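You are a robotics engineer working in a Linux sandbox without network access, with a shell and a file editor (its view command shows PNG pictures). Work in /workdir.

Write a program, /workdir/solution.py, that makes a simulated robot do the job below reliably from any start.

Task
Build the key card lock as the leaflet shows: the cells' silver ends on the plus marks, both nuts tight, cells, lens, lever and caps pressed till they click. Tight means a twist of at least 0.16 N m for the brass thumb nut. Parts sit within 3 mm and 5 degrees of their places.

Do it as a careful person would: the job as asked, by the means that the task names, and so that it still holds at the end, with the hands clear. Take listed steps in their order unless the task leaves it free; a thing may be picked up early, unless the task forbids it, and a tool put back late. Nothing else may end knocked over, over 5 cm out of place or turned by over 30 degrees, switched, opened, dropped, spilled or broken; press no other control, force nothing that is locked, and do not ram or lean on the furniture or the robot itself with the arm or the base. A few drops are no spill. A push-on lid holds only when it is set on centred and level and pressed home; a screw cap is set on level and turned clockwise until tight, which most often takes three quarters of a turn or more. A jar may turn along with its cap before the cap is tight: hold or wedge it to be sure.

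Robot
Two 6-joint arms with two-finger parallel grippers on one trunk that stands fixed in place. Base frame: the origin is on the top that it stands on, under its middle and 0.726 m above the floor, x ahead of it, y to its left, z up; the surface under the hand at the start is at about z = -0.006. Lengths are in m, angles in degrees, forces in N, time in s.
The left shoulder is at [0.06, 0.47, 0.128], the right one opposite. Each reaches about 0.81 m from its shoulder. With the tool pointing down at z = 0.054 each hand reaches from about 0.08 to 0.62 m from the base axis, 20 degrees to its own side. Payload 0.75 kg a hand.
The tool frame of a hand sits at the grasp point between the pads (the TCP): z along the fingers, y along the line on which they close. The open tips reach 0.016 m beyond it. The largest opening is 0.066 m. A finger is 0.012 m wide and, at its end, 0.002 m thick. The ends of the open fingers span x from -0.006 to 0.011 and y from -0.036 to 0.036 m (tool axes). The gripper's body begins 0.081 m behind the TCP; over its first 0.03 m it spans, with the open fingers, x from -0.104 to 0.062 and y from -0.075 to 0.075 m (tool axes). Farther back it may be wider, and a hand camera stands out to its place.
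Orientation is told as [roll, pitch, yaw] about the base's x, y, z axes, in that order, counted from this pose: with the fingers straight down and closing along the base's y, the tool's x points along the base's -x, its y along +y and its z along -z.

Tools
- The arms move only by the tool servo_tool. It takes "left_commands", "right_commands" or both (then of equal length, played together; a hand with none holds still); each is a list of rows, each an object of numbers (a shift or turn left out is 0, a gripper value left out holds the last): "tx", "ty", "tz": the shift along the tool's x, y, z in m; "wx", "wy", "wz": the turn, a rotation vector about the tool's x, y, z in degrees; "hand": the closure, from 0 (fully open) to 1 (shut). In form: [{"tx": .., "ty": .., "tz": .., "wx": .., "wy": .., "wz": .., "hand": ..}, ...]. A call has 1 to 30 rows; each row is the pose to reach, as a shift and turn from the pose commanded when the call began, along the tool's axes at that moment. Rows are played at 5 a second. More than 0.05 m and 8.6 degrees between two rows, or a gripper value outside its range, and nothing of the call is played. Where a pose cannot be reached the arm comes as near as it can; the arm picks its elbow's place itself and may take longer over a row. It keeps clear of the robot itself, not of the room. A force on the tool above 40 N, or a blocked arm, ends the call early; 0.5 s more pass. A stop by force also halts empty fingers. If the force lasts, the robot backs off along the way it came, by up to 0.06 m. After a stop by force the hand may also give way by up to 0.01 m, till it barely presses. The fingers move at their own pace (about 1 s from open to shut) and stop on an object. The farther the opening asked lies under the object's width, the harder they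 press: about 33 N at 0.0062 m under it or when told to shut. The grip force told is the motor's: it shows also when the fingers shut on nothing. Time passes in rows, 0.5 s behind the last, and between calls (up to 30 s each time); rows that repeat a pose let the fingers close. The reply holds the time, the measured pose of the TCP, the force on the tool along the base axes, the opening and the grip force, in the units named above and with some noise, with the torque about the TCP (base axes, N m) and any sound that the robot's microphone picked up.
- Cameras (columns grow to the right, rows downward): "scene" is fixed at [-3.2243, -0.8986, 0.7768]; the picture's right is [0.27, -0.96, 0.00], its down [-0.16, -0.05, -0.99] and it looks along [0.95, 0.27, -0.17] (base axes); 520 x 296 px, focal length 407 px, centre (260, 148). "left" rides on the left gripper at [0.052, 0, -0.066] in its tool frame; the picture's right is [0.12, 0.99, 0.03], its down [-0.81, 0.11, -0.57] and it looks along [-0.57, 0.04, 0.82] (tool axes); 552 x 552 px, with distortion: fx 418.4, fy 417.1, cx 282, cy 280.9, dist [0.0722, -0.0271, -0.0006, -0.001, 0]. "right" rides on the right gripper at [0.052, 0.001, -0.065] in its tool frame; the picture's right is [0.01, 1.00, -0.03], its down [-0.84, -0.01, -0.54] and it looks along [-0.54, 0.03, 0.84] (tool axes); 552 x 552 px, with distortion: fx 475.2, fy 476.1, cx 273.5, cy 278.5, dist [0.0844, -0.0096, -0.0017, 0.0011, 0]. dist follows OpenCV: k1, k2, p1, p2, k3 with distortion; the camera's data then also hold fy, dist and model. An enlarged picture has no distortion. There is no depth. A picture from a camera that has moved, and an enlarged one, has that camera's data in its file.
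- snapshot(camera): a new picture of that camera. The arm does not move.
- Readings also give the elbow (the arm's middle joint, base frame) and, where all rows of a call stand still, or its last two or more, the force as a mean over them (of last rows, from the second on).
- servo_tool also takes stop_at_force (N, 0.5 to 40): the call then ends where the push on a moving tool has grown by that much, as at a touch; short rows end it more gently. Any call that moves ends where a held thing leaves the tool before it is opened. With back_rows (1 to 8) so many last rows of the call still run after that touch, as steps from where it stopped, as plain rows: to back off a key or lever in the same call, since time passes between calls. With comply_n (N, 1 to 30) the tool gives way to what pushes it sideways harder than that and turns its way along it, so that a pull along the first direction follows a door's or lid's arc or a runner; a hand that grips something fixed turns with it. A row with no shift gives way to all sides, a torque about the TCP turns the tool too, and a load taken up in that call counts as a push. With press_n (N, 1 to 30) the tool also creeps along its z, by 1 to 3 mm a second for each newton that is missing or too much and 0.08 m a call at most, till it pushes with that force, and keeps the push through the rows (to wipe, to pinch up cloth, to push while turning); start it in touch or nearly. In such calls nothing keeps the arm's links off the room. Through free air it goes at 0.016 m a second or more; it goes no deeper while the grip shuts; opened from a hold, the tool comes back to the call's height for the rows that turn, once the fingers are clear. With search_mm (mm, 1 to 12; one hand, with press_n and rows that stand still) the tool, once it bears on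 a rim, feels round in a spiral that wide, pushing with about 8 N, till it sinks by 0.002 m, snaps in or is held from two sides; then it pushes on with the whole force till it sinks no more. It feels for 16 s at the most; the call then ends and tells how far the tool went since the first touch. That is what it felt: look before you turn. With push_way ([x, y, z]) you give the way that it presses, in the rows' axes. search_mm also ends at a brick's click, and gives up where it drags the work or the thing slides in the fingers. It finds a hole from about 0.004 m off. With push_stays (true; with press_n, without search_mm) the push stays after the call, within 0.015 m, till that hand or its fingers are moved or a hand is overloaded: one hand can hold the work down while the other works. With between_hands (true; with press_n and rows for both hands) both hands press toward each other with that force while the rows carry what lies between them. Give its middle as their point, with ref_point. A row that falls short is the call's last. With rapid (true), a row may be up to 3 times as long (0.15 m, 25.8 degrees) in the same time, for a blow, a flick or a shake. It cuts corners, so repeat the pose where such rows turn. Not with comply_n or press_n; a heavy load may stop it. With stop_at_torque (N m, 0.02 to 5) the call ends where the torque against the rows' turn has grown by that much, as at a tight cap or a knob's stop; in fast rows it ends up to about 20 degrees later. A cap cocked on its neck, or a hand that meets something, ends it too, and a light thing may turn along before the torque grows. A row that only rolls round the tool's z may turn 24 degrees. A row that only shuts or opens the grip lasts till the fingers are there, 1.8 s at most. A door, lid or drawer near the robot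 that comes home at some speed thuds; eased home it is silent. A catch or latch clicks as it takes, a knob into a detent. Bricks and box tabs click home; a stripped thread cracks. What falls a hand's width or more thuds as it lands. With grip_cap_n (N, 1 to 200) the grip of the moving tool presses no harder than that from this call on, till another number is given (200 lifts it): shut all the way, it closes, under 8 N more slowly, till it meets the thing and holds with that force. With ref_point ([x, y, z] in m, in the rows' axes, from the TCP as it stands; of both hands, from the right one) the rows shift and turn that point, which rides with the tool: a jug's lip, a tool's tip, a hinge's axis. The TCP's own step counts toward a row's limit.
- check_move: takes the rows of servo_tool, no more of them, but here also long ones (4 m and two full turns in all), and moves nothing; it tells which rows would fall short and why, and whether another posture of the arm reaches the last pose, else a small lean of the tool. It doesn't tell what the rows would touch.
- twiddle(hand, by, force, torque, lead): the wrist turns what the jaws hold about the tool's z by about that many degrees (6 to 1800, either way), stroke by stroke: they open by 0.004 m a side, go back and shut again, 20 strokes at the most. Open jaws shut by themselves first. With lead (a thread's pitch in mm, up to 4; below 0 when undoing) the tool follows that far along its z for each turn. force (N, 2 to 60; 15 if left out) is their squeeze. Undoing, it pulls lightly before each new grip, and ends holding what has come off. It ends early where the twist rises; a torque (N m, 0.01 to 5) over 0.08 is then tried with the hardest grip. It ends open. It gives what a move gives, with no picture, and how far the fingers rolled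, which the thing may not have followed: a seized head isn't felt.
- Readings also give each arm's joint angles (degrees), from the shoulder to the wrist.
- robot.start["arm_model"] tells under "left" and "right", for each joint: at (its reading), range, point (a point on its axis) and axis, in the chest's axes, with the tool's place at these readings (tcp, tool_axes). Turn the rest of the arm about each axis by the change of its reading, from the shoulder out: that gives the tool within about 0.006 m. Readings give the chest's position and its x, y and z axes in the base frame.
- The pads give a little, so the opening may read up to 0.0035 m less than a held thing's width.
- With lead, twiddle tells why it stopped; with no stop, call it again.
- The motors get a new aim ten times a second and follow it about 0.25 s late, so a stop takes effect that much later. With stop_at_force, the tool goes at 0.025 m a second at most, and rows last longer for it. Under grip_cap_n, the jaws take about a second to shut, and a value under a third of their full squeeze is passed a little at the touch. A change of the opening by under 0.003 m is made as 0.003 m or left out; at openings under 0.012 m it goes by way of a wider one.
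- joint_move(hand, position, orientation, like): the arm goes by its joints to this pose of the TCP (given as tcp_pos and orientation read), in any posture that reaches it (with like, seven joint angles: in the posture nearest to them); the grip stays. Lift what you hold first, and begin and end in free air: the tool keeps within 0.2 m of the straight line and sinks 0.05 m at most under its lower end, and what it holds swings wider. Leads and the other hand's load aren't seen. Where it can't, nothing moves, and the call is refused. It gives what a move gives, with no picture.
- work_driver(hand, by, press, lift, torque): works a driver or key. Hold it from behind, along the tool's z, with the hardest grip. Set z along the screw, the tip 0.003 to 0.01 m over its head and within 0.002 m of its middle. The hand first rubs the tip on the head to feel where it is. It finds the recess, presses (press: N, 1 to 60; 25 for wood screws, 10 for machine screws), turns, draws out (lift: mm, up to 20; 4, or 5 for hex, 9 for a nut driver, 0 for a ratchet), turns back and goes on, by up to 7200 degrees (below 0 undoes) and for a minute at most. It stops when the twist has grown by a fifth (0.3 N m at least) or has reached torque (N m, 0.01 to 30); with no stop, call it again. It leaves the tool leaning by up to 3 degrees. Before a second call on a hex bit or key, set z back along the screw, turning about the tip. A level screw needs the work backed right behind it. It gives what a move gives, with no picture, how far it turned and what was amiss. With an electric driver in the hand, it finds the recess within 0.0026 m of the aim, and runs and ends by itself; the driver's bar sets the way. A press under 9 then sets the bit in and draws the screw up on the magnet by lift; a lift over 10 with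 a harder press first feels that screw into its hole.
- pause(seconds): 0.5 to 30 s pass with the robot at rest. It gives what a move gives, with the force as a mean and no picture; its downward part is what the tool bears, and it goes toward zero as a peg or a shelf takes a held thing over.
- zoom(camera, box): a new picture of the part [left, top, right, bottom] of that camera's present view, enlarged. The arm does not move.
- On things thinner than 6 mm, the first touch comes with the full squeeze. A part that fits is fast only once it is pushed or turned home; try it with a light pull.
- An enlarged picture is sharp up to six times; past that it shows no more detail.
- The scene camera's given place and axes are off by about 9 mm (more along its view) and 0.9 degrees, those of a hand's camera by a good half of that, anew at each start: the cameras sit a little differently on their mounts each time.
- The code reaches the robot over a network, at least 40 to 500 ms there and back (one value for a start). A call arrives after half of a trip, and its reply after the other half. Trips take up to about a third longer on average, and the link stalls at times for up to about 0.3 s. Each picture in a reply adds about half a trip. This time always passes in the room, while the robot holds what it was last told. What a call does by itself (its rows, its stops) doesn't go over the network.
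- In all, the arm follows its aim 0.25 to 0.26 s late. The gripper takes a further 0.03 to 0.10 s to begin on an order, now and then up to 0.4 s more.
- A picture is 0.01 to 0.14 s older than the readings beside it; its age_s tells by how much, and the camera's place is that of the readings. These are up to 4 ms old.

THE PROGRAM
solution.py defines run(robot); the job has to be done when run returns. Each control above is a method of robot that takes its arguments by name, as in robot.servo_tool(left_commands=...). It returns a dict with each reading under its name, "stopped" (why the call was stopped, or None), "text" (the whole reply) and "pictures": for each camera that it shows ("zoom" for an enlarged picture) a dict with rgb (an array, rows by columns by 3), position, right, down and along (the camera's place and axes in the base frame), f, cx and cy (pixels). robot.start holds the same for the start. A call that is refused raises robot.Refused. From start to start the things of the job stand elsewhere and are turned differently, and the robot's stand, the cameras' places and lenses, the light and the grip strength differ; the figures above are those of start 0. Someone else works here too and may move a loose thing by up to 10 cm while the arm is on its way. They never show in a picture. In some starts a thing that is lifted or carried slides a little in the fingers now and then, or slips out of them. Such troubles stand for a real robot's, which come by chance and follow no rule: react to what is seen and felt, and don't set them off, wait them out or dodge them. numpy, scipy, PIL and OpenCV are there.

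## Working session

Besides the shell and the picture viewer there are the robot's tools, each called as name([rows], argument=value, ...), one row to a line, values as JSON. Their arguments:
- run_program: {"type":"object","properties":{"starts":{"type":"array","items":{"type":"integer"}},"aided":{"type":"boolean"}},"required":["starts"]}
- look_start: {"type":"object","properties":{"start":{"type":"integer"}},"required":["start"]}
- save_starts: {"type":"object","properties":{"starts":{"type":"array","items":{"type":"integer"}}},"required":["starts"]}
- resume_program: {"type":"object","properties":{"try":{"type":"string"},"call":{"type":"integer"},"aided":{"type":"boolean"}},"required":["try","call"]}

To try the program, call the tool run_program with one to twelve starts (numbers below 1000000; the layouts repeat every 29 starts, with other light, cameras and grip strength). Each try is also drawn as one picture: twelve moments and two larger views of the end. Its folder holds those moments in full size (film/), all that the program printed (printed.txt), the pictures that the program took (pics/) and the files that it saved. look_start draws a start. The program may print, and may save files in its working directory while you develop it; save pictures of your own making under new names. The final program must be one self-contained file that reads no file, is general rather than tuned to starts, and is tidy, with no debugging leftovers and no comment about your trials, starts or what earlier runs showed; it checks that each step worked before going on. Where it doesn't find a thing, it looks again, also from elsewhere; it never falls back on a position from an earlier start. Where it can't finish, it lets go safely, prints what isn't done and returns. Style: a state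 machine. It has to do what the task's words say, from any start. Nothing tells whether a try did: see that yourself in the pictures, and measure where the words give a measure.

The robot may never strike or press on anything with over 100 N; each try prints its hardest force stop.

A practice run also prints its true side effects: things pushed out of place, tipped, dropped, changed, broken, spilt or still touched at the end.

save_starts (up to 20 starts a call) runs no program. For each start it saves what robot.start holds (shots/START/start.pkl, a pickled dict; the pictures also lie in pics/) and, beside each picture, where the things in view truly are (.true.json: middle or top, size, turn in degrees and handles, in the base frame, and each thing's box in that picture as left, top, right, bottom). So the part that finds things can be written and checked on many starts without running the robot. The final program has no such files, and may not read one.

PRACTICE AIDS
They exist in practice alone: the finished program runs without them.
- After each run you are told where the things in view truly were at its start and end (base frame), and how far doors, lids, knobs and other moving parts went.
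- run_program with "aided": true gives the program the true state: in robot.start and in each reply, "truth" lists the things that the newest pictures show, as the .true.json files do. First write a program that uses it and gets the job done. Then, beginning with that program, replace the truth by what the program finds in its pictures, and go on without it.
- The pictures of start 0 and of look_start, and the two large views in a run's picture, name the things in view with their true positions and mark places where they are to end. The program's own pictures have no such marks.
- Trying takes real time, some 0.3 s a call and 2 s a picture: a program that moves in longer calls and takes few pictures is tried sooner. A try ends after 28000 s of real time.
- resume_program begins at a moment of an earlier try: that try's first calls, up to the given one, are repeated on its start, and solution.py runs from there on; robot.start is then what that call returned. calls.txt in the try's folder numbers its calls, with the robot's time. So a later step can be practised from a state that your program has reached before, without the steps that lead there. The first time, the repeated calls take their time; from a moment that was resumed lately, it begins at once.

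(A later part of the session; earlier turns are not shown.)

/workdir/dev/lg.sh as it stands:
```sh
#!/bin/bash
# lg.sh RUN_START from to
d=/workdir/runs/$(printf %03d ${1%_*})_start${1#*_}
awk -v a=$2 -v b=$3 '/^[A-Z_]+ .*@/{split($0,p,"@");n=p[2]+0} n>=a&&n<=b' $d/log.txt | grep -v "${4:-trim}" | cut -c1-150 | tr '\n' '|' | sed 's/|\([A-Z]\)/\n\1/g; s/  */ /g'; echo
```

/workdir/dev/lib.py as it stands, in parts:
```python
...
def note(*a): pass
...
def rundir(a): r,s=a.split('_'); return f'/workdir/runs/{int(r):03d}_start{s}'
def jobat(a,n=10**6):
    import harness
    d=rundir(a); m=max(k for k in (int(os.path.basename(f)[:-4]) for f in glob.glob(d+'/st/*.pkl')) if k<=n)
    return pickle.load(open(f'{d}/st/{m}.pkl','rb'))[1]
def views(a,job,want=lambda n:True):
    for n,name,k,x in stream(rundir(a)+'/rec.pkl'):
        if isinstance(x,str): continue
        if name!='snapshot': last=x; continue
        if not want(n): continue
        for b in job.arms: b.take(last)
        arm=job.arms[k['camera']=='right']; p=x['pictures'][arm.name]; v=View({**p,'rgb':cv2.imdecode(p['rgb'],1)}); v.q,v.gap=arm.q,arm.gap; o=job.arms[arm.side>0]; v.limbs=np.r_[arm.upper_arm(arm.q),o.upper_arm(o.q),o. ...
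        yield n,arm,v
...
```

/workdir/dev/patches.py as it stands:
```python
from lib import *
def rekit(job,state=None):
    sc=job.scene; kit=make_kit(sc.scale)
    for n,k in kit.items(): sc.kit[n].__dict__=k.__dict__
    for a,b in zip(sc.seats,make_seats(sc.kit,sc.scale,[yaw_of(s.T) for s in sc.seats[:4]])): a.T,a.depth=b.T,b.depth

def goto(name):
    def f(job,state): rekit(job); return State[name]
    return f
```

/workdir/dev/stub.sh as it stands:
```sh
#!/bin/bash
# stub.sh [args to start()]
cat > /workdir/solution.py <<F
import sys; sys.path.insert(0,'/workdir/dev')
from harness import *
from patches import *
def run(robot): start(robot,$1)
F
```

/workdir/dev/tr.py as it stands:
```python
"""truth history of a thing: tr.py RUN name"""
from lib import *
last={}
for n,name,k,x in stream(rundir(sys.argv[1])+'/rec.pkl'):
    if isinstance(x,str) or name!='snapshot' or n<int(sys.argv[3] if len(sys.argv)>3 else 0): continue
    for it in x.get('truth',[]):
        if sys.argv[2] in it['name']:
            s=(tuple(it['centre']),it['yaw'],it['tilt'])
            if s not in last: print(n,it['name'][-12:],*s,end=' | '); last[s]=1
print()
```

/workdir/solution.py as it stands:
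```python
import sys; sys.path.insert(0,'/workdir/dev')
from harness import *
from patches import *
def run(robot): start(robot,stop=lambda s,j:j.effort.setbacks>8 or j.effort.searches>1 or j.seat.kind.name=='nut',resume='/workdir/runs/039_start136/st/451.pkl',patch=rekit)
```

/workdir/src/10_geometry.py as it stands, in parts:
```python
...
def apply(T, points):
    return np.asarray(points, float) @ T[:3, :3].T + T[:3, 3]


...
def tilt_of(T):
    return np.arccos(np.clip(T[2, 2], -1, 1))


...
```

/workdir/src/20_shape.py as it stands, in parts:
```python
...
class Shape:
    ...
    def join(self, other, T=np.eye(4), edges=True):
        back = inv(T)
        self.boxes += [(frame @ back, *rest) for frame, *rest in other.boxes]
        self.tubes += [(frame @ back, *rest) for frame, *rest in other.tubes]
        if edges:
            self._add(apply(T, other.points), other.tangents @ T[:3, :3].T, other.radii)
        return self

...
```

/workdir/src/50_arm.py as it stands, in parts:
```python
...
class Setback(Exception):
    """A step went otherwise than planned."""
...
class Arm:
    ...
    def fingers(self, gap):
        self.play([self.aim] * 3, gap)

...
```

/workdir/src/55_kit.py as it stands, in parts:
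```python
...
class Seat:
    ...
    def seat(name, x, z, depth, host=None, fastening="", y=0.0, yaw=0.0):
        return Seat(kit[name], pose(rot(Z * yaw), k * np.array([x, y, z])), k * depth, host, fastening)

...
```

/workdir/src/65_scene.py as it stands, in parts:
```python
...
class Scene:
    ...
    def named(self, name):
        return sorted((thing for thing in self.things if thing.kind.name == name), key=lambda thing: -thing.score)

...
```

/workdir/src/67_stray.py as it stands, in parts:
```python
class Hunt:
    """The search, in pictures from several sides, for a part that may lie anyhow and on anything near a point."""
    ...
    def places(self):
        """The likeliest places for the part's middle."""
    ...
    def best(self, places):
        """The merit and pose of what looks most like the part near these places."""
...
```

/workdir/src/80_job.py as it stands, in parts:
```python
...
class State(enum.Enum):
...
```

```bash
cd /workdir/dev; cat >> patches.py <<'EOF'

def dropper(p=0.6,only=None,then=None):
    """Development only: lets go of parts on their way, to exercise the recovery."""
    import lib
    def patch(job,state):
        if job.scene: rekit(job)
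        play=Arm.play; fate={}
        def rigged(arm,aims,gap=None):
            names=[f.name for f in __import__('traceback').extract_stack()]; seat=job.seat
            if job.held is not None and gap is None and seat is not None:
                i=job.scene.seats.index(seat); rng=np.random.default_rng([i,int(abs(job.scene.lock[0,3])*100)])
                go,where,part=rng.random()<p and (not only or seat.kind.name in only),rng.random(),rng.random()
                here=('rise' in names and 'pick' in names) if where<.3 else ('ease' in names and 'heave' not in names)
                if go and here and not getattr(seat,'dropped',0):
                    seat.dropped=1; aims=list(aims); k=max(2,int(len(aims)*part)+1); play(arm,aims[:k]); before=arm.before
                    arm.fingers(arm.gap+7); arm.before=before; lib.note('SETBACK (rigged drop)')
                    raise Setback('rigged: left the tool')
            return play(arm,aims,gap)
        Arm.play=rigged
        return State[then] if then else None
    return patch
EOF
./stub.sh "stop=lambda s,j:j.effort.setbacks>8 or j.effort.searches>0 and j.effort.fallen or j.effort.searches>1,patch=dropper()"
```

```text
(no output)
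```

run_program(starts=[137,138,139,140], aided=true)

```text
start 137: the program ran to its end; ended at 1453 s after 710 calls; force stops 0; side effects: none; picture: runs/043_start137/film.png
truly, at the start (base frame, m): circuit board middle [0.28, 0.503, 0.005], turned 99.0 degrees; reader coil middle [0.484, -0.301, 0.003], turned -101.0 degrees; lock motor middle [0.373, 0.444, 0.007], turned 52.0 degrees; lever hub middle [0.384, 0.332, 0.007], turned -54.0 degrees; spring ring middle [0.289, -0.217, 0.003], turned 43.0 degrees; key cylinder middle [0.144, -0.258, 0.009], turned -11.0 degrees; lock cover middle [0.377, 0.026, 0.015], turned -102.0 degrees; orange lock cell middle [0.305, 0.406, 0.005], turned -172.0 degrees; orange lock cell middle [0.495, 0.274, 0.005], turned 10.0 degrees; orange lock cell middle [0.134, 0.033, 0.005], turned 75.0 degrees; orange lock cell middle [0.148, 0.314, 0.005], turned -33.0 degrees; brass thumb nut middle [0.077, 0.059, 0.005], turned 174.0 degrees; brass thumb nut middle [0.088, -0.181, 0.005], turned -70.0 degrees; reader lens middle [0.139, -0.348, 0.004], turned 25.0 degrees; keyhole cap middle [0.12, 0.139, 0.004], turned 169.0 degrees; door lever middle [0.386, -0.279, 0.009], turned -92.0 degrees
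truly, at the end (base frame, m): circuit board middle [0.249, 0.055, 0.042], turned -101.0 degrees; reader coil middle [0.249, 0.055, 0.041], turned -85.0 degrees; lock motor middle [0.24, 0.015, 0.04], turned -101.0 degrees; lever hub middle [0.233, -0.022, 0.039], turned -103.0 degrees; spring ring middle [0.232, -0.028, 0.042], turned -42.0 degrees; square spindle middle [0.24, -0.162, 0.002], turned -74.0 degrees; key cylinder middle [0.224, -0.066, 0.042], turned -101.0 degrees; lock cover middle [0.377, 0.026, 0.015], turned -102.0 degrees; orange lock cell middle [0.275, 0.109, 0.04], turned -102.0 degrees; orange lock cell middle [0.244, 0.115, 0.04], turned -102.0 degrees; orange lock cell middle [0.286, 0.165, 0.04], turned -102.0 degrees; orange lock cell middle [0.255, 0.171, 0.04], turned -101.0 degrees; brass thumb nut middle [0.077, 0.059, 0.005], turned 174.0 degrees; brass thumb nut middle [0.088, -0.181, 0.005], turned -70.0 degrees; reader lens middle [0.139, -0.348, 0.004], turned 25.0 degrees; keyhole cap middle [0.12, 0.139, 0.004], turned 169.0 degrees
carry: rigged: left the tool
carry: rigged: left the tool
carry: rigged: left the tool
carry: rigged: left the tool
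pick: rigged: left the tool
carry: rigged: left the tool
carry: rigged: left the tool
pick: the spindle has moved
pick: the spindle has moved
pick: the spindle has moved
pick: the spindle has moved
pick: the spindle has moved
pick: the spindle has moved
pick: the spindle has moved
pick: the spindle has moved
sim 1452 real 1694 cpu 427

start 138: the program ran to its end; ended at 3210 s after 1260 calls; force stops 0; side effects: none; picture: runs/043_start138/film.png
truly, at the start (base frame, m): circuit board middle [0.291, 0.191, -0.001], turned -94.0 degrees; reader coil middle [0.164, -0.219, -0.003], turned 149.0 degrees; lock motor middle [0.131, 0.078, 0.001], turned -161.0 degrees; lever hub middle [0.342, 0.058, 0.0], turned 13.0 degrees; spring ring middle [0.443, 0.239, -0.003], turned 84.0 degrees; square spindle middle [0.429, -0.333, 0.021], turned -147.0 degrees; lock cover middle [0.46, -0.104, 0.008], turned -89.0 degrees; orange lock cell middle [0.225, -0.469, -0.002], turned -9.0 degrees; orange lock cell middle [0.377, 0.107, -0.002], turned 9.0 degrees; orange lock cell middle [0.197, -0.352, -0.002], turned 1.0 degrees; orange lock cell middle [0.243, -0.519, -0.002], turned 73.0 degrees; brass thumb nut middle [0.44, -0.467, -0.001], turned 32.0 degrees; brass thumb nut middle [0.224, 0.109, -0.001], turned 87.0 degrees; reader lens middle [0.322, 0.25, -0.002], turned 23.0 degrees; keyhole cap middle [0.56, -0.425, -0.002], turned 178.0 degrees; door lever middle [0.092, -0.607, 0.003], turned -12.0 degrees
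truly, at the end (base frame, m): lock cover middle [0.305, -0.144, 0.036], turned -92.0 degrees; brass thumb nut middle [0.082, -0.221, 0.003], turned -90.0 degrees; brass thumb nut middle [0.224, 0.109, -0.001], turned 87.0 degrees; reader lens middle [0.322, 0.25, -0.002], turned 23.0 degrees; keyhole cap middle [0.56, -0.425, -0.002], turned 178.0 degrees; door lever middle [0.092, -0.607, 0.003], turned -12.0 degrees; lever cap middle [0.458, -0.4, -0.002], turned -93.0 degrees; wooden spindle holder middle [0.428, -0.331, 0.002], turned -41.0 degrees; carton of blank cards middle [0.498, -0.677, 0.024], turned -90.0 degrees
carry: rigged: left the tool
carry: rigged: left the tool
pick: the right arm stopped: out of reach
pick: rigged: left the tool
pick: the right arm stopped: out of reach
pick: the right arm stopped: out of reach
carry: rigged: left the tool
carry: rigged: left the tool
pick: rigged: left the tool
pick: rigged: left the tool
pick: rigged: left the tool
pick: rigged: left the tool
pick: the right arm stopped: stopped in row 5 (right hand): the held thing left the tool; the commanded pose is now the measured one
pick: the right arm stopped: stopped in row 6 (right hand): the held thing left the tool; the commanded pose is now the measured one
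carry: rigged: left the tool
sim 3209 real 3359 cpu 1065

start 139: the program ran to its end; ended at 1483 s after 712 calls; force stops 0; side effects: none; picture: runs/043_start139/film.png
truly, at the start (base frame, m): circuit board middle [0.585, 0.365, 0.005], turned 81.0 degrees; reader coil middle [0.192, 0.436, 0.004], turned 12.0 degrees; lock motor middle [0.514, -0.3, 0.007], turned -111.0 degrees; lever hub middle [0.125, -0.069, 0.007], turned 93.0 degrees; spring ring middle [0.207, -0.441, 0.004], turned -11.0 degrees; key cylinder middle [0.412, -0.36, 0.009], turned 98.0 degrees; lock cover middle [0.394, 0.027, 0.015], turned -91.0 degrees; orange lock cell middle [0.579, 0.306, 0.005], turned -2.0 degrees; orange lock cell middle [0.461, 0.444, 0.005], turned -47.0 degrees; orange lock cell middle [0.433, 0.338, 0.005], turned 159.0 degrees; orange lock cell middle [0.37, 0.23, 0.005], turned 21.0 degrees; brass thumb nut middle [0.389, -0.207, 0.005], turned -26.0 degrees; brass thumb nut middle [0.276, 0.561, 0.005], turned -73.0 degrees; reader lens middle [0.236, -0.268, 0.004], turned 101.0 degrees; keyhole cap middle [0.264, 0.332, 0.004], turned -48.0 degrees; door lever middle [0.392, -0.287, 0.009], turned -176.0 degrees
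truly, at the end (base frame, m): circuit board middle [0.299, 0.038, 0.04], turned -95.0 degrees; lock motor middle [0.295, -0.001, 0.038], turned -95.0 degrees; spring ring middle [0.294, -0.04, 0.041], turned -74.0 degrees; lock cover middle [0.319, 0.038, 0.058], turned -94.0 degrees; orange lock cell middle [0.292, 0.149, 0.039], turned -94.0 degrees; orange lock cell middle [0.288, 0.095, 0.038], turned -95.0 degrees; reader lens middle [0.236, -0.268, 0.004], turned 101.0 degrees; keyhole cap middle [0.264, 0.332, 0.004], turned -48.0 degrees; door lever middle [0.392, -0.287, 0.009], turned -176.0 degrees; lever cap middle [0.175, -0.271, 0.004], turned -44.0 degrees; carton of blank cards middle [0.487, -0.479, 0.03], turned -46.0 degrees; wooden spindle holder middle [0.269, -0.182, 0.009], turned -126.0 degrees
pick: rigged: left the tool
carry: rigged: left the tool
pick: rigged: left the tool
inspect: the key cylinder is not where it was
carry: rigged: left the tool
carry: rigged: left the tool
carry: rigged: left the tool
sim 1483 real 1761 cpu 513

start 140: the program ran to its end; ended at 709 s after 335 calls; force stops 0; side effects: none; picture: runs/043_start140/film.png
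truly, at the start (base frame, m): circuit board middle [0.223, -0.421, 0.004], turned 124.0 degrees; reader coil middle [0.198, -0.512, 0.002], turned 75.0 degrees; lock motor middle [0.416, 0.237, 0.006], turned 107.0 degrees; lever hub middle [0.136, -0.031, 0.005], turned 31.0 degrees; spring ring middle [0.194, 0.382, 0.002], turned 31.0 degrees; square spindle middle [0.366, -0.288, 0.026], turned -54.0 degrees; key cylinder middle [0.194, 0.111, 0.007], turned -39.0 degrees; lock cover middle [0.35, -0.042, 0.013], turned -90.0 degrees; orange lock cell middle [0.152, -0.137, 0.003], turned 125.0 degrees; orange lock cell middle [0.12, 0.183, 0.003], turned 60.0 degrees; orange lock cell middle [0.323, 0.285, 0.003], turned 149.0 degrees; orange lock cell middle [-0.036, -0.251, 0.003], turned -116.0 degrees; brass thumb nut middle [0.573, -0.366, 0.003], turned 64.0 degrees; brass thumb nut middle [0.144, -0.328, 0.003], turned -41.0 degrees; reader lens middle [0.26, 0.237, 0.003], turned -174.0 degrees; keyhole cap middle [0.388, -0.516, 0.002], turned -144.0 degrees
truly, at the end (base frame, m): circuit board middle [0.223, -0.421, 0.004], turned 124.0 degrees; reader coil middle [0.198, -0.512, 0.002], turned 75.0 degrees; lock motor middle [0.063, -0.062, 0.006], turned -4.0 degrees; spring ring middle [0.194, 0.382, 0.002], turned 31.0 degrees; key cylinder middle [0.194, 0.111, 0.007], turned -39.0 degrees; lock cover middle [0.35, -0.042, 0.013], turned -90.0 degrees; orange lock cell middle [0.255, 0.011, 0.037], turned -86.0 degrees; orange lock cell middle [0.225, 0.01, 0.037], turned -86.0 degrees; orange lock cell middle [0.228, -0.045, 0.037], turned -87.0 degrees; orange lock cell middle [0.258, -0.044, 0.037], turned -86.0 degrees; brass thumb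 nut middle [0.144, -0.328, 0.003], turned -41.0 degrees; reader lens middle [0.26, 0.237, 0.003], turned -174.0 degrees; door lever middle [0.358, -0.437, 0.008], turned -5.0 degrees; lever cap middle [0.093, -0.263, 0.002], turned -161.0 degrees; carton of spare cells middle [0.482, 0.431, 0.028], turned -51.0 degrees; wooden spindle holder middle [0.366, -0.288, 0.007], turned -71.0 degrees
carry: rigged: left the tool
pick: rigged: left the tool
^^
  File "/workdir/src/67_stray.py", line 94, in best
    _, T, _ = max((other for other in found if other[0] > 0.7 * merit), key=operator.itemgetter(2))
              ~~~^^^^^^^^^^^^^^^^^^^^^^^^^^^^^^^^^^^^^^^^^^^^^^^^^^^^^^^^^^^^^^^^^^^^^^^^^^^^^^^^^^
ValueError: max() iterable argument is empty

sim 709 real 877 cpu 259
```

```bash
cd /workdir/dev; python digest.py 43 | sed 's/!\(carry\|pick\): (rigged drop) @[0-9]*; //g; s/: rigged: left tool/ DROP/g'; python audit.py 43
```

```text
137 RECOVER spindle | !carry DROP @129; hunt cell x2 @134; !carry DROP @214; !carry DROP @275; hunt hub @280; line_up hub x2 @317; !carry DROP @352; hunt motor x2 @357; set_down motor @384; !pick DROP @470; hunt spring ring @480; !SOUND heard: thud @539; !carry DROP @539; hunt coil @544; route-3 @567; route-4 @580; !carry DROP @643; hunt spindle @648; !pick: spindle has moved @658; !pick: spindle has moved @665; !pick: spindle has moved @672; !pick: spindle has moved @679; !pick: spindle has moved @686; !pick: spindle has moved @693; !pick: spindle has moved @700; !pick: spindle has moved @707
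138 HUNT nut | !carry DROP @100; hunt cell x5 @105; set_down cell @138; !carry DROP @199; !pick: right arm stopped: out of reach @250; !pick DROP @290; !pick: right arm stopped: out of reach @316; !pick: right arm stopped: out of reach @324; !carry DROP @376; hunt hub x3 @382; set_down hub x2 @409; !carry DROP @510; hunt motor x3 @515; set_down motor x2 @542; !pick DROP @641; hunt board @651; set_down spring ring @712; !pick DROP @754; hunt coil x6 @764; !pick DROP @853; hunt key cylinder x2 @863; set_down key cylinder @887; !pick DROP @941; hunt spindle @951; !pick: right arm stopped: stopped in row 5 (right hand): held thing @990; search cover x2 @1002; !pick: right arm stopped: stopped in row 6 (right hand): held thing @1011; !carry DROP @1072; hunt nut x17 @1077; set_down nut @1101
139 CHOOSE cover | !pick DROP @133; hunt cell @143; search cell @217; !carry DROP @254; hunt hub @259; !pick DROP @333; hunt board @343; !inspect: key cylinder is not where it was @447; !carry DROP @460; hunt key cylinder x2 @465; set_down key cylinder @491; !carry DROP @551; hunt spindle @555; !carry DROP @617; search cover x38 @622
140 HUNT motor | !carry DROP @163; hunt cell @168; !pick DROP @273; hunt motor x2 @283; set_down motor @309; !CRASH @317
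43_137 10 | 
43_138 12 | 
43_139 11 | hub [-0.1 -0.2  2.1] yaw -1 tilt 11; spring ring [0.5 0.2 0.7] yaw 0 tilt 5; key cylinder [ 0.6 -1.2 -0.4] yaw 7 tilt 180; spindle [ 0.3  3.2 -2.5] yaw -1 tilt 14
43_140 5 | 
```

```bash
cd /workdir/dev; ./lg.sh 43_137 643 666 "trim\|route\|off\|  #" | cut -c1-400; python tr.py 43_137 "square spindle" 630; python show.py 43_137 652 654 656 658 661 z=0.7 c=5
```

```text
CARRY spindle @643 t=1358
SETBACK (rigged drop)
SETBACK rigged: left the tool
RECOVER spindle @645 t=1362
CHOOSE spindle @648 t=1367| plan spindle none
HUNT spindle @648 t=1367
CHOOSE spindle @656 t=1378| plan spindle right cost 0 (0,0) gaps 22,15 from [ 180. -247.] to seat lean 0
INSPECT spindle @656 t=1378| seen spindle 0.47 [-1.34 0.29 -0.34 -1.36 -0.97 -4.32]
PICK spindle @658 t=1380| close 0.21 [0.43 1.17 -0.24 -0.16 -0. 0.13]
SETBACK the spindle has moved
RECOVER spindle @661 t=1386
CHOOSE spindle @662 t=1388| plan spindle right cost 17 (0,0) gaps 22,15 from [ 179. -248.] to seat lean 2
INSPECT spindle @662 t=1388| seen spindle 0.47 [0. 0. 0. 0. 0. 0.]
PICK spindle @665 t=1391| close 0.18 [0.59 0.95 -0.17 -0.27 0.06 -0.99]
SETBACK the spindle has moved|
636 uare spindle (0.189, -0.246, 0.028) -35.0 0 | 643 uare spindle (0.19, -0.247, 0.076) -35.0 0 | 651 uare spindle (0.24, -0.162, 0.002) -74.0 90 | 
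```

View /workdir/view/a.png

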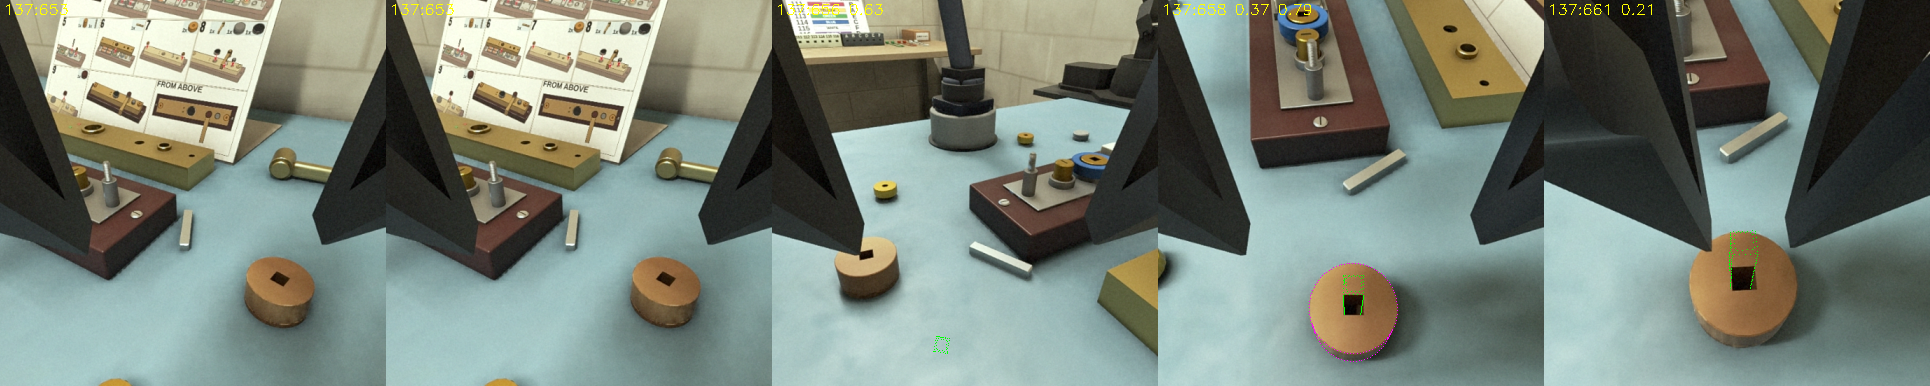

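```bash
cd /workdir/dev; ./lg.sh 43_138 1072 1150 "trim\|route\|off\|  #\|place" | cut -c1-300; python tr.py 43_138 "thumb nut" 1060; python show.py 43_138 1094 1100 1104 1112 1114 1116 1118 1120 1122 1124 z=0.7 c=5
```

```text
CARRY nut @1072 t=2675
SETBACK (rigged drop)
SETBACK rigged: left the tool
RECOVER nut @1074 t=2679
CHOOSE nut @1077 t=2685| plan nut none
HUNT nut @1077 t=2685| hunted 0.56 177.64 [462.29 -331.15 6.61]| hunted 0.46 178.88 [462.1 -330.67 6.64]
CHOOSE nut @1091 t=2721| plan nut right cost 70 (11,11) gaps 31,36 from [ 462. -331.] to [ 64. -220.] lean 39
INSPECT nut @1091 t=2721| seen nut 0.70 [-0.65 0.42 -3.5 0.02 0.09 -0. ]
PICK nut @1093 t=2754| close 0.78 [0.53 -0.03 -0.65 0.06 0.27 -0.05]| glided [-1.63 -0.13 0.15]| landed [-0.59 -0.38 -0.53]| gripped 21.50 21.90 [0.4 0.67 -0.33 0.01 0.08 -0.18] [1.3 -0.3 0.2]| held 0.68 21.50 [1.88 0.26 -0.29 -0.15 1.17 -0.31]
SET_DOWN nut @1101 t=2768| held 0.53 21.50 [1.53 0.2 0.33 0.72 2.33 0.39]| down [-0.78 -1.38 0.72 0.16 -0.51 -0.71] [-0.9 -0.6 6.9]
CHOOSE nut @1110 t=2799| plan nut none
HUNT nut @1110 t=2799| hunted 0.53 87.69 [68.87 -222.06 6.01]| hunted 0.36 91.70 [68.22 -223.26 5.58]
HUNT nut @1127 t=2843| hunted 0.11 89.70 [303.56 -210.73 81.73]
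HUNT nut @1135 t=2869| hunted 0.12 158.66 [9.64 -28.29 101.31]
HUNT nut @1141 t=2885| hunted 0.23 89.36 [-32.27 9.72 80.44]|
1061 ss thumb nut (0.44, -0.467, -0.001) 32.0 0 | 1061 ss thumb nut (0.224, 0.109, -0.001) 87.0 0 | 1072 ss thumb nut (0.44, -0.467, 0.048) 32.0 1 | 1080 ss thumb nut (0.471, -0.335, -0.001) -85.0 180 | 1101 ss thumb nut (0.469, -0.334, 0.048) -96.0 180 | 1105 ss thumb nut (0.08, -0.22, 0.041) -91.0 90 | 1113 ss thumb nut (0.082, -0.221, 0.003) -90.0 90 | 
```

View /workdir/view/a.png

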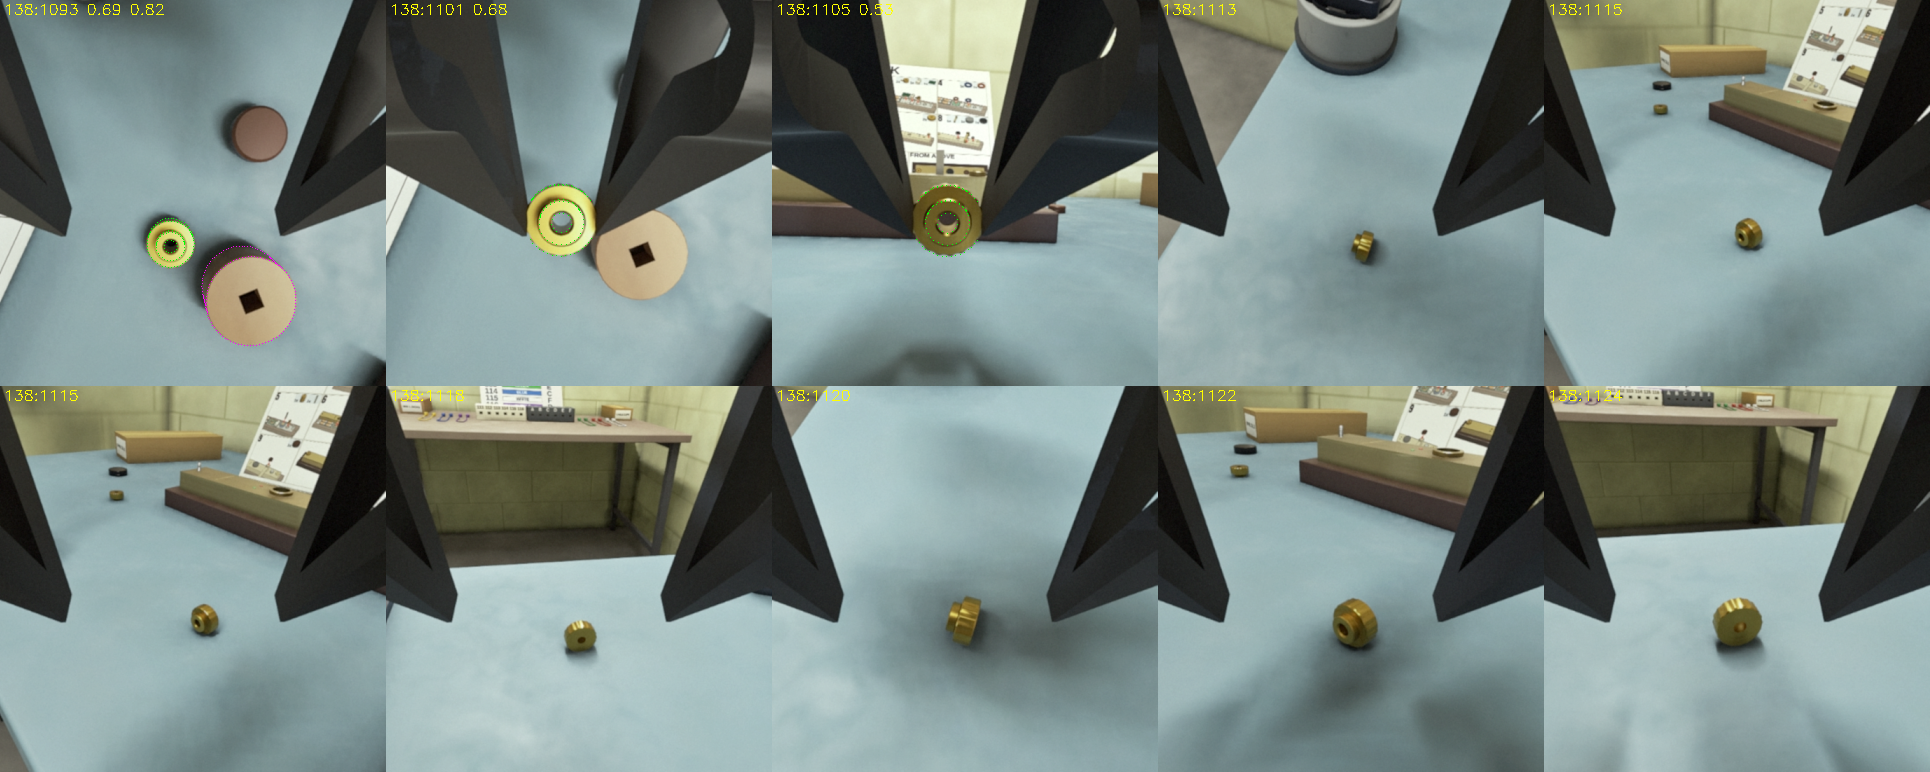

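```bash
cd /workdir/dev; cat t_hunt.py; cat > t_h2.py <<'EOF'
"""t_h2.py RUN:N ... : replays the hunts recorded at these states; RUN alone replays all of that run."""
from lib import *
import harness,patches,re,lib
NAMES={'circuit board':'board','reader coil':'coil','lock motor':'motor','lever hub':'hub','spring ring':'spring ring','key cylinder':'key cylinder','lock cover':'cover','orange lock cell':'cell','brass thumb nut':'nut','reader lens':'lens','keyhole cap':'keyhole cap','door lever':'lever','square spindle':'spindle','lever cap':'lever cap'}
def cases(args):
    for x in args:
        a=x.split(':')[0]; st=[(m[1],int(m[2])) for l in open(rundir(a)+'/log.txt') if (m:=re.match(r'([A-Z_]+) .*@(\d+)',l))]
        for (s,n),(_,m) in zip(st,st[1:]+[('',9999)]):
            if s!='HUNT' or ':' in x and str(n) not in x.split(':')[1].split(','): continue
            job=jobat(a,n); patches.rekit(job); V=[(k,v) for k,_,v in itertools.takewhile(lambda e:e[0]<=m,views(a,job,lambda k:k>n))]
            if not V or not job.effort.leads: continue
            kind=job.seat.kind; point=np.r_[job.effort.leads[0],job.scene.table+15]; job.scene.things=[t for t in job.scene.things if not t.perched]
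            tr=[it for _,v in V for it in v.truth or [] if NAMES.get(it['name'])==kind.name and all(norm(np.array(it['centre'])[:2]*1e3-p[:2])>16 for p in [t.place for t in job.scene.named(kind.name)]+[(job.scene.lock@s.T)[:3,3] for s in job.scene.seats if s.done and s.kind is kind])]
            yield a,n,job,kind,point,[v for _,v in V],min(tr[::-1],key=lambda it:norm(np.array(it['centre'])*1e3-point)//20,default=None)
if __name__=='__main__':
    for a,n,job,kind,point,V,tr in cases(sys.argv[1:]):
        out=[]; t=time.time(); p=point; c=np.array(tr['centre'])*1e3 if tr else None
        for W in (V[:3],V[3:]):
            if not W: break
            h=Hunt(job.scene,W,kind,p); merit,T=h.best([p] if out else h.places())
            if T is None: break
            p=apply(T,kind.shape.middle); out.append(f'{merit:.2f} tilt {tilt_of(T)/DEG:.0f}'+(f' off {norm(apply(T,np.mean(kind.shape.bounds,0))-c):.0f}' if tr else ''))
        print(a,n,kind.name,'|',' | '.join(out),'| true',tr and (round(norm((c-point)[:2])),tr['tilt']),f'{time.time()-t:.0f}s',flush=True)
EOF
./lg.sh 43_139 460 545 "trim\|route\|off\|  #\|place\|push\|glided\|landed\|located" | cut -c1-300; python tr.py 43_139 "key cyl" 440;  python show.py 43_139 482 485 491 495 510 512 514 518 522 528 z=0.7 c=5
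```

```text
from drops import *
import lib
cv2.setNumThreads(1); names=sys.argv[2:]; ims=[]; rng=np.random.default_rng(0)
for a,name,tr,ns,job,V in drops(sys.argv[1].split(','),want=lambda n:not names or n in names):
    rekit=__import__('patches').rekit; rekit(job); sc=job.scene; c=np.array(tr['centre'])*1e3; kind=sc.kit[name]
    sc.things=[t for t in sc.things if not t.perched]; P=[]; lib.note=lambda *x:P.append(x)
    t=time.time(); H=Hunt(sc,V,kind,c+(*rng.normal(0,20,2),0)); m,T=H.best(H.places()); lo,hi=kind.shape.bounds
    print(a,ns[0],name,'m %.2f'%m,'err',(apply(T,(lo+hi)/2)-c).round(),'tilt',round(tilt_of(T)/DEG),tr['tilt'],'places',[(round(norm(x[1]-c)),round(float(x[2]),2)) for x in P if 'place' in x[0]][:3],*['%.2f'%x[2] for x in P if 'place' not in x[0]],'%.0fs'%(time.time()-t),flush=True)
CARRY key cylinder @460 t=934
SETBACK (rigged drop)
SETBACK rigged: left the tool
RECOVER key cylinder @462 t=941
CHOOSE key cylinder @465 t=945| plan key cylinder none
HUNT key cylinder @465 t=945| hunted 0.51 177.69 [312.1 -160.37 21.57]| hunted 0.68 178.28 [313.02 -160.03 20.94]
CHOOSE key cylinder @481 t=984| plan key cylinder right cost 88 (6,0) gaps 25,30 from [ 313. -160.] to [150. -0.] lean 2
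INSPECT key cylinder @481 t=984| seen key cylinder 0.70 [-0.28 -0.3 0.25 -0.29 -0. -3.61]
PICK key cylinder @484 t=1017| close 0.71 [0.11 0.23 0.05 -0.46 0.15 0.13]| gripped 14.40 15.76 [0.27 -0.05 -0.29 0.08 -0. -0.06] [-1.3 -0.3 1.3]| held 0.89 14.40 [0.1 0.04 0.63 0.05 -2.11 -0.06]
SET_DOWN key cylinder @491 t=1026| held 0.76 14.40 [0.08 0.12 0.55 0.06 -2.05 -0.07]| down [-0.73 -1.58 1.82 0.42 0.04 -0.12] [-0.9 -1.7 2.9]
CHOOSE key cylinder @498 t=1039| plan key cylinder none
HUNT key cylinder @498 t=1039| hunted 0.57 177.98 [148.73 -0.98 21.78]| hunted 0.63 1.25 [149.19 -1.11 -0.22]
CHOOSE key cylinder @515 t=1086| plan key cylinder right cost 1 (0,1) gaps 30,23 from [149. -1.] to seat lean 1
INSPECT key cylinder @515 t=1086| seen key cylinder 0.70 [0.77 0.05 -0.68 -0. -0.27 -0.03]
PICK key cylinder @518 t=1097| close 0.55 [-0.36 0.03 0.03 -0.01 -0.3 -0.07]| gripped 14.40 15.76 [1.08 0.01 -0.47 -0.12 0.14 -0.31] [0.4 1.4 5.2]| held 0.63 14.40 [0.94 -0.24 0.19 -0.27 -1.31 4.94]
CARRY key cylinder @525 t=1106| held 0.61 14.40 [0.77 -0.31 0.43 -0.4 -0.96 4.88]
LINE_UP key cylinder @528 t=1115| held 0.62 14.40 [0.78 -0.28 0.48 -0.53 -1.25 4.84]
PUSH key cylinder @533 t=1123
CHECK key cylinder @537 t=1130| measured 0.55 [0.1 0.13 -0.3 -0.33 0.52 -0.05]| measured 0.63 [0.3 0.04 -0.52 0.36 -0.05 0.03]| sits key cylinder 0.63 [0.21 0.17 -0.59] [0.36 -0.05 0.03] False
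CHOOSE key cylinder @542 t=1137| plan spindle right cost 0 (0,0) gaps 21,14 from [ 269. -181.] to seat lean 0
INSPECT spindle @542 t=1137| seen spindle 0.85 [-0.66 0.31 -0.63 0.09 0.54 -1.16]
PICK spindle @544 t=1141| close 0.67 [-0.39 0.11 0.59 -0.11 0.04 -0.58]| gripped 6.20 7.41 [-0.45 -0.19 -0.86 -0.17 -0.18 -0.11] [-0.4 -1.2 1.2]| held 0.79 6.20 [-0.67 -0.12 -0.94 -0.01 -0.14 0.38]|
450 key cylinder (0.365, -0.318, 0.009) 96.0 0 | 460 key cylinder (0.364, -0.319, 0.057) 96.0 0 | 468 key cylinder (0.314, -0.161, 0.009) 51.0 180 | 491 key cylinder (0.314, -0.161, 0.057) 51.0 179 | 493 key cylinder (0.153, 0.001, 0.05) 115.0 179 | 501 key cylinder (0.153, 0.0, 0.009) 115.0 180 | 525 key cylinder (0.153, 0.0, 0.056) 114.0 180 | 528 key cylinder (0.29, -0.052, 0.076) -87.0 179 | 530 key cylinder (0.29, -0.077, 0.054) -87.0 179 | 540 key cylinder (0.29, -0.077, 0.04) -87.0 180 | 
```

View /workdir/view/a.png

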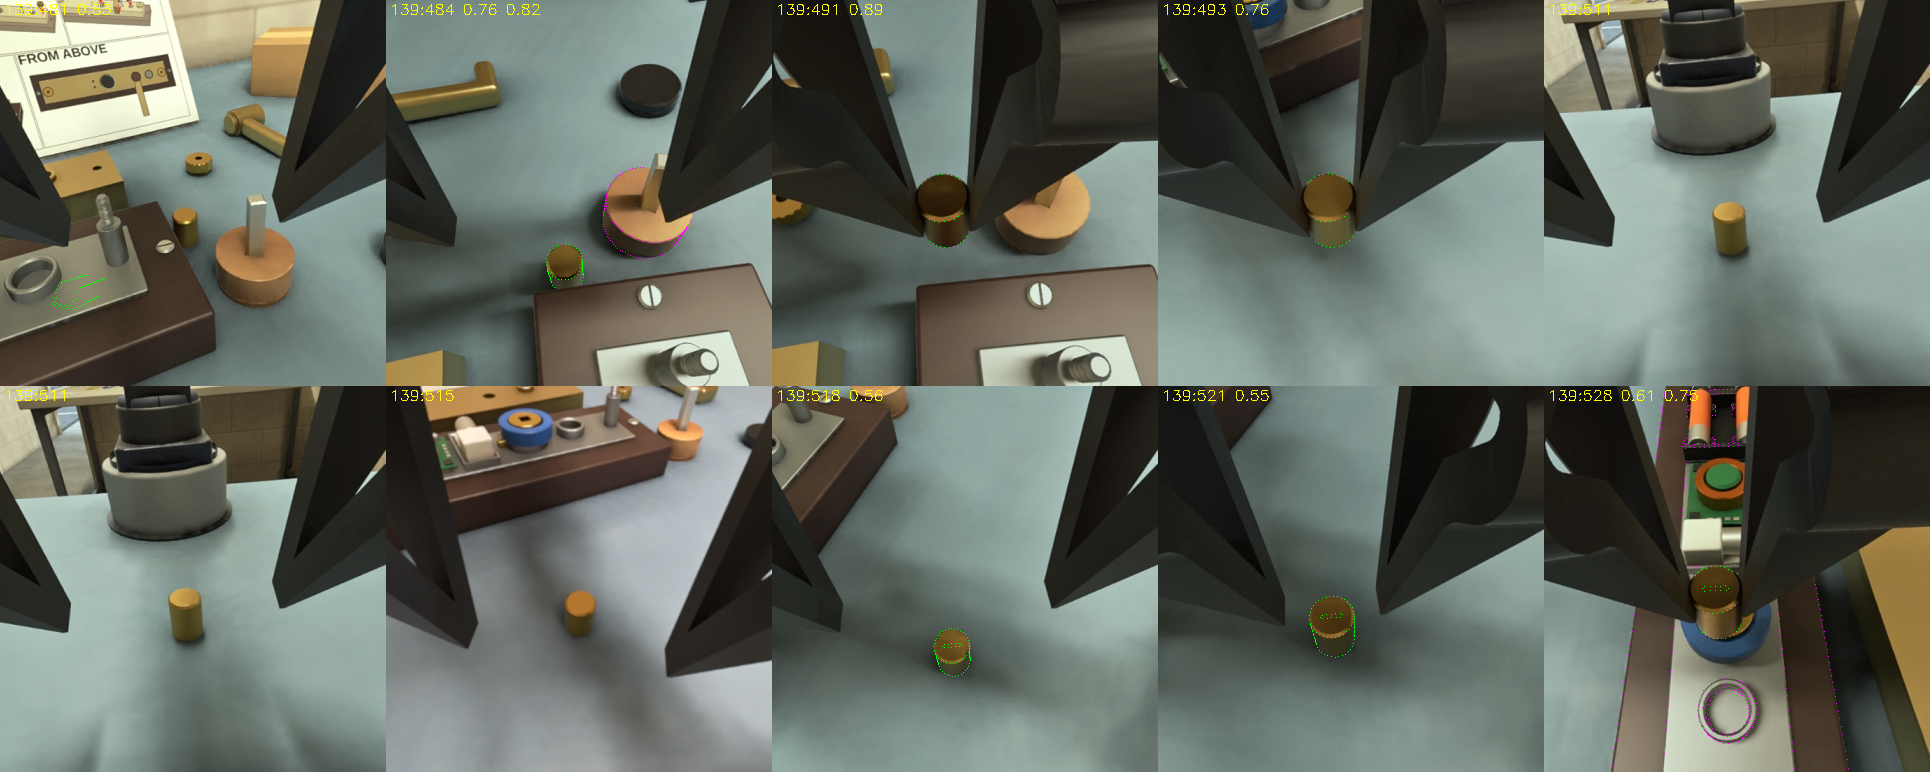

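```bash
cd /workdir/dev; python tr.py 43_139 "lock cover" 600; python tr.py 31_111 "lock cover" 500; python tr.py 43_138 "lock cover" 980;  python show.py 43_139 625 628 631 634 638 z=0.7 c=5 raw=1; (python t_h2.py 43_137 43_139 43_140 > h_a.txt 2>&1 &) ; (python t_h2.py 43_138:105,145,382,416,515,549,651,764,863,894,951,1077,1110,1127,1135,1141 > h_b.txt 2>&1 &)
```

```text
600 lock cover (0.394, 0.027, 0.015) -91.0 0 | 617 lock cover (0.393, 0.027, 0.056) -91.0 1 | 625 lock cover (0.319, 0.038, 0.058) -94.0 45 | 

982 lock cover (0.46, -0.104, 0.008) -89.0 0 | 1005 lock cover (0.461, -0.105, 0.008) -89.0 0 | 1023 lock cover (0.46, -0.106, 0.008) -88.0 0 | 1037 lock cover (0.458, -0.107, 0.052) -88.0 0 | 1040 lock cover (0.304, -0.145, 0.105) -92.0 0 | 1042 lock cover (0.305, -0.144, 0.067) -92.0 0 | 1055 lock cover (0.305, -0.144, 0.036) -92.0 0 | 
```

View /workdir/view/a.png

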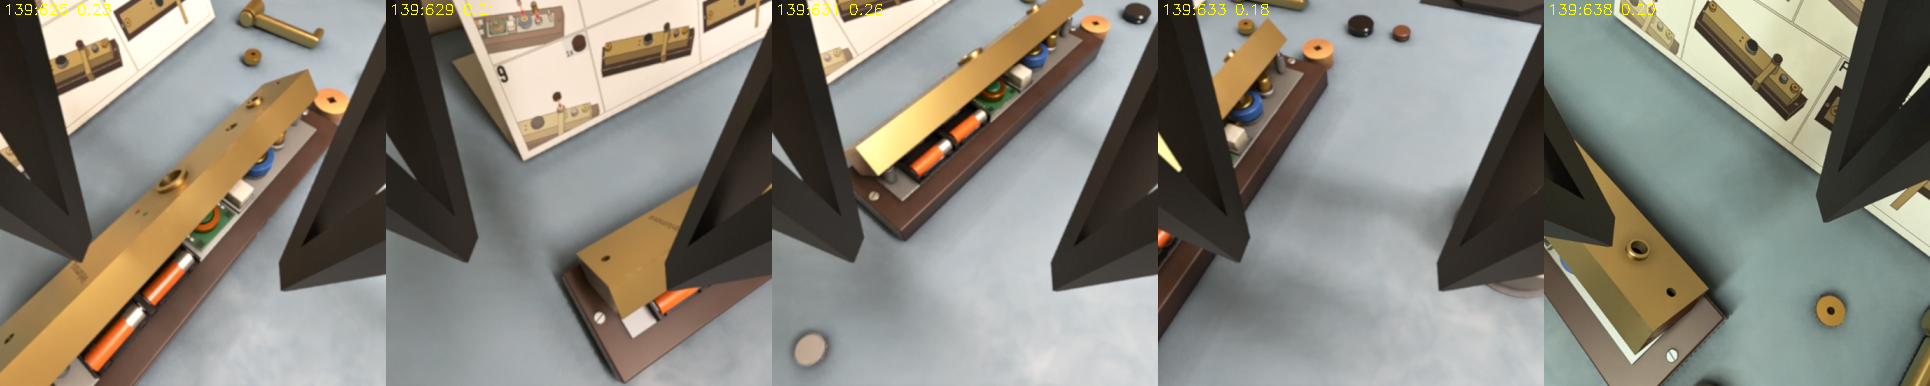

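```bash
cd /workdir/dev; sleep 420; cat h_a.txt h_b.txt | cut -c1-150
```

```text
43_137 134 cell | 0.49 tilt 90 off 8 | 0.55 tilt 90 off 7 | true (8, 5) 31s
43_137 220 cell | 0.53 tilt 52 off 7 | 0.58 tilt 34 off 8 | true (13, 40) 33s
43_137 280 hub | 0.62 tilt 1 off 8 | 0.60 tilt 0 off 8 | true (23, 0) 51s
43_137 357 motor | 0.45 tilt 90 off 8 | 0.50 tilt 90 off 8 | true (10, 90) 53s
43_137 391 motor | 0.48 tilt 1 off 8 | 0.56 tilt 2 off 9 | true (6, 0) 56s
43_137 480 spring ring | 0.69 tilt 1 off 10 | 0.64 tilt 1 off 10 | true (8, 0) 18s
43_137 544 coil | 0.62 tilt 1 off 10 | 0.56 tilt 2 off 11 | true (14, 0) 14s
43_137 648 spindle | 0.59 tilt 90 off 9 | true (37, 90) 21s
43_139 143 cell | 0.53 tilt 179 off 8 | 0.60 tilt 179 off 8 | true (4, 5) 18s
43_139 259 hub | 0.66 tilt 1 off 4 | 0.67 tilt 1 off 4 | true (7, 0) 44s
43_139 343 board | 0.59 tilt 1 off 8 | 0.64 tilt 1 off 9 | true (7, 0) 57s
43_139 465 key cylinder | 0.51 tilt 177 off 2 | 0.68 tilt 178 off 2 | true (34, 180) 22s
43_139 498 key cylinder | 0.57 tilt 178 off 5 | 0.63 tilt 1 off 4 | true (3, 180) 19s
43_138 105 cell | 0.25 tilt 3 off 314 | true (200, 79) 21s
43_138 382 hub | 0.54 tilt 92 off 10 | 0.54 tilt 91 off 11 | true (16, 90) 51s
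43_138 515 motor | 0.48 tilt 88 off 9 | 0.46 tilt 88 off 9 | true (99, 90) 54s
43_138 549 motor | 0.49 tilt 91 off 10 | 0.52 tilt 89 off 10 | true (16, 90) 55s
43_138 651 board | 0.58 tilt 3 off 9 | 0.51 tilt 4 off 10 | true (11, 0) 68s
43_138 764 coil | 0.68 tilt 0 off 9 | 0.24 tilt 1 off 8 | true (9, 0) 15s
43_138 863 key cylinder | 0.65 tilt 1 off 11 | 0.70 tilt 1 off 10 | true (9, 0) 19s
43_138 951 spindle | 0.52 tilt 1 off 10 | true (8, 0) 16s
43_138 1077 nut | 0.56 tilt 178 off 9 | 0.46 tilt 179 off 10 | true (32, 180) 12s
43_138 1110 nut | 0.53 tilt 88 off 7 | 0.36 tilt 92 off 8 | true (18, 90) 13s
43_138 1127 nut | 0.11 tilt 90 off 235 | true (142, 90) 4s
43_138 1135 nut | 0.12 tilt 159 off 223 | true (153, 90) 8s
43_138 1141 nut | 0.23 tilt 89 off 273 | true (171, 90) 9s
```

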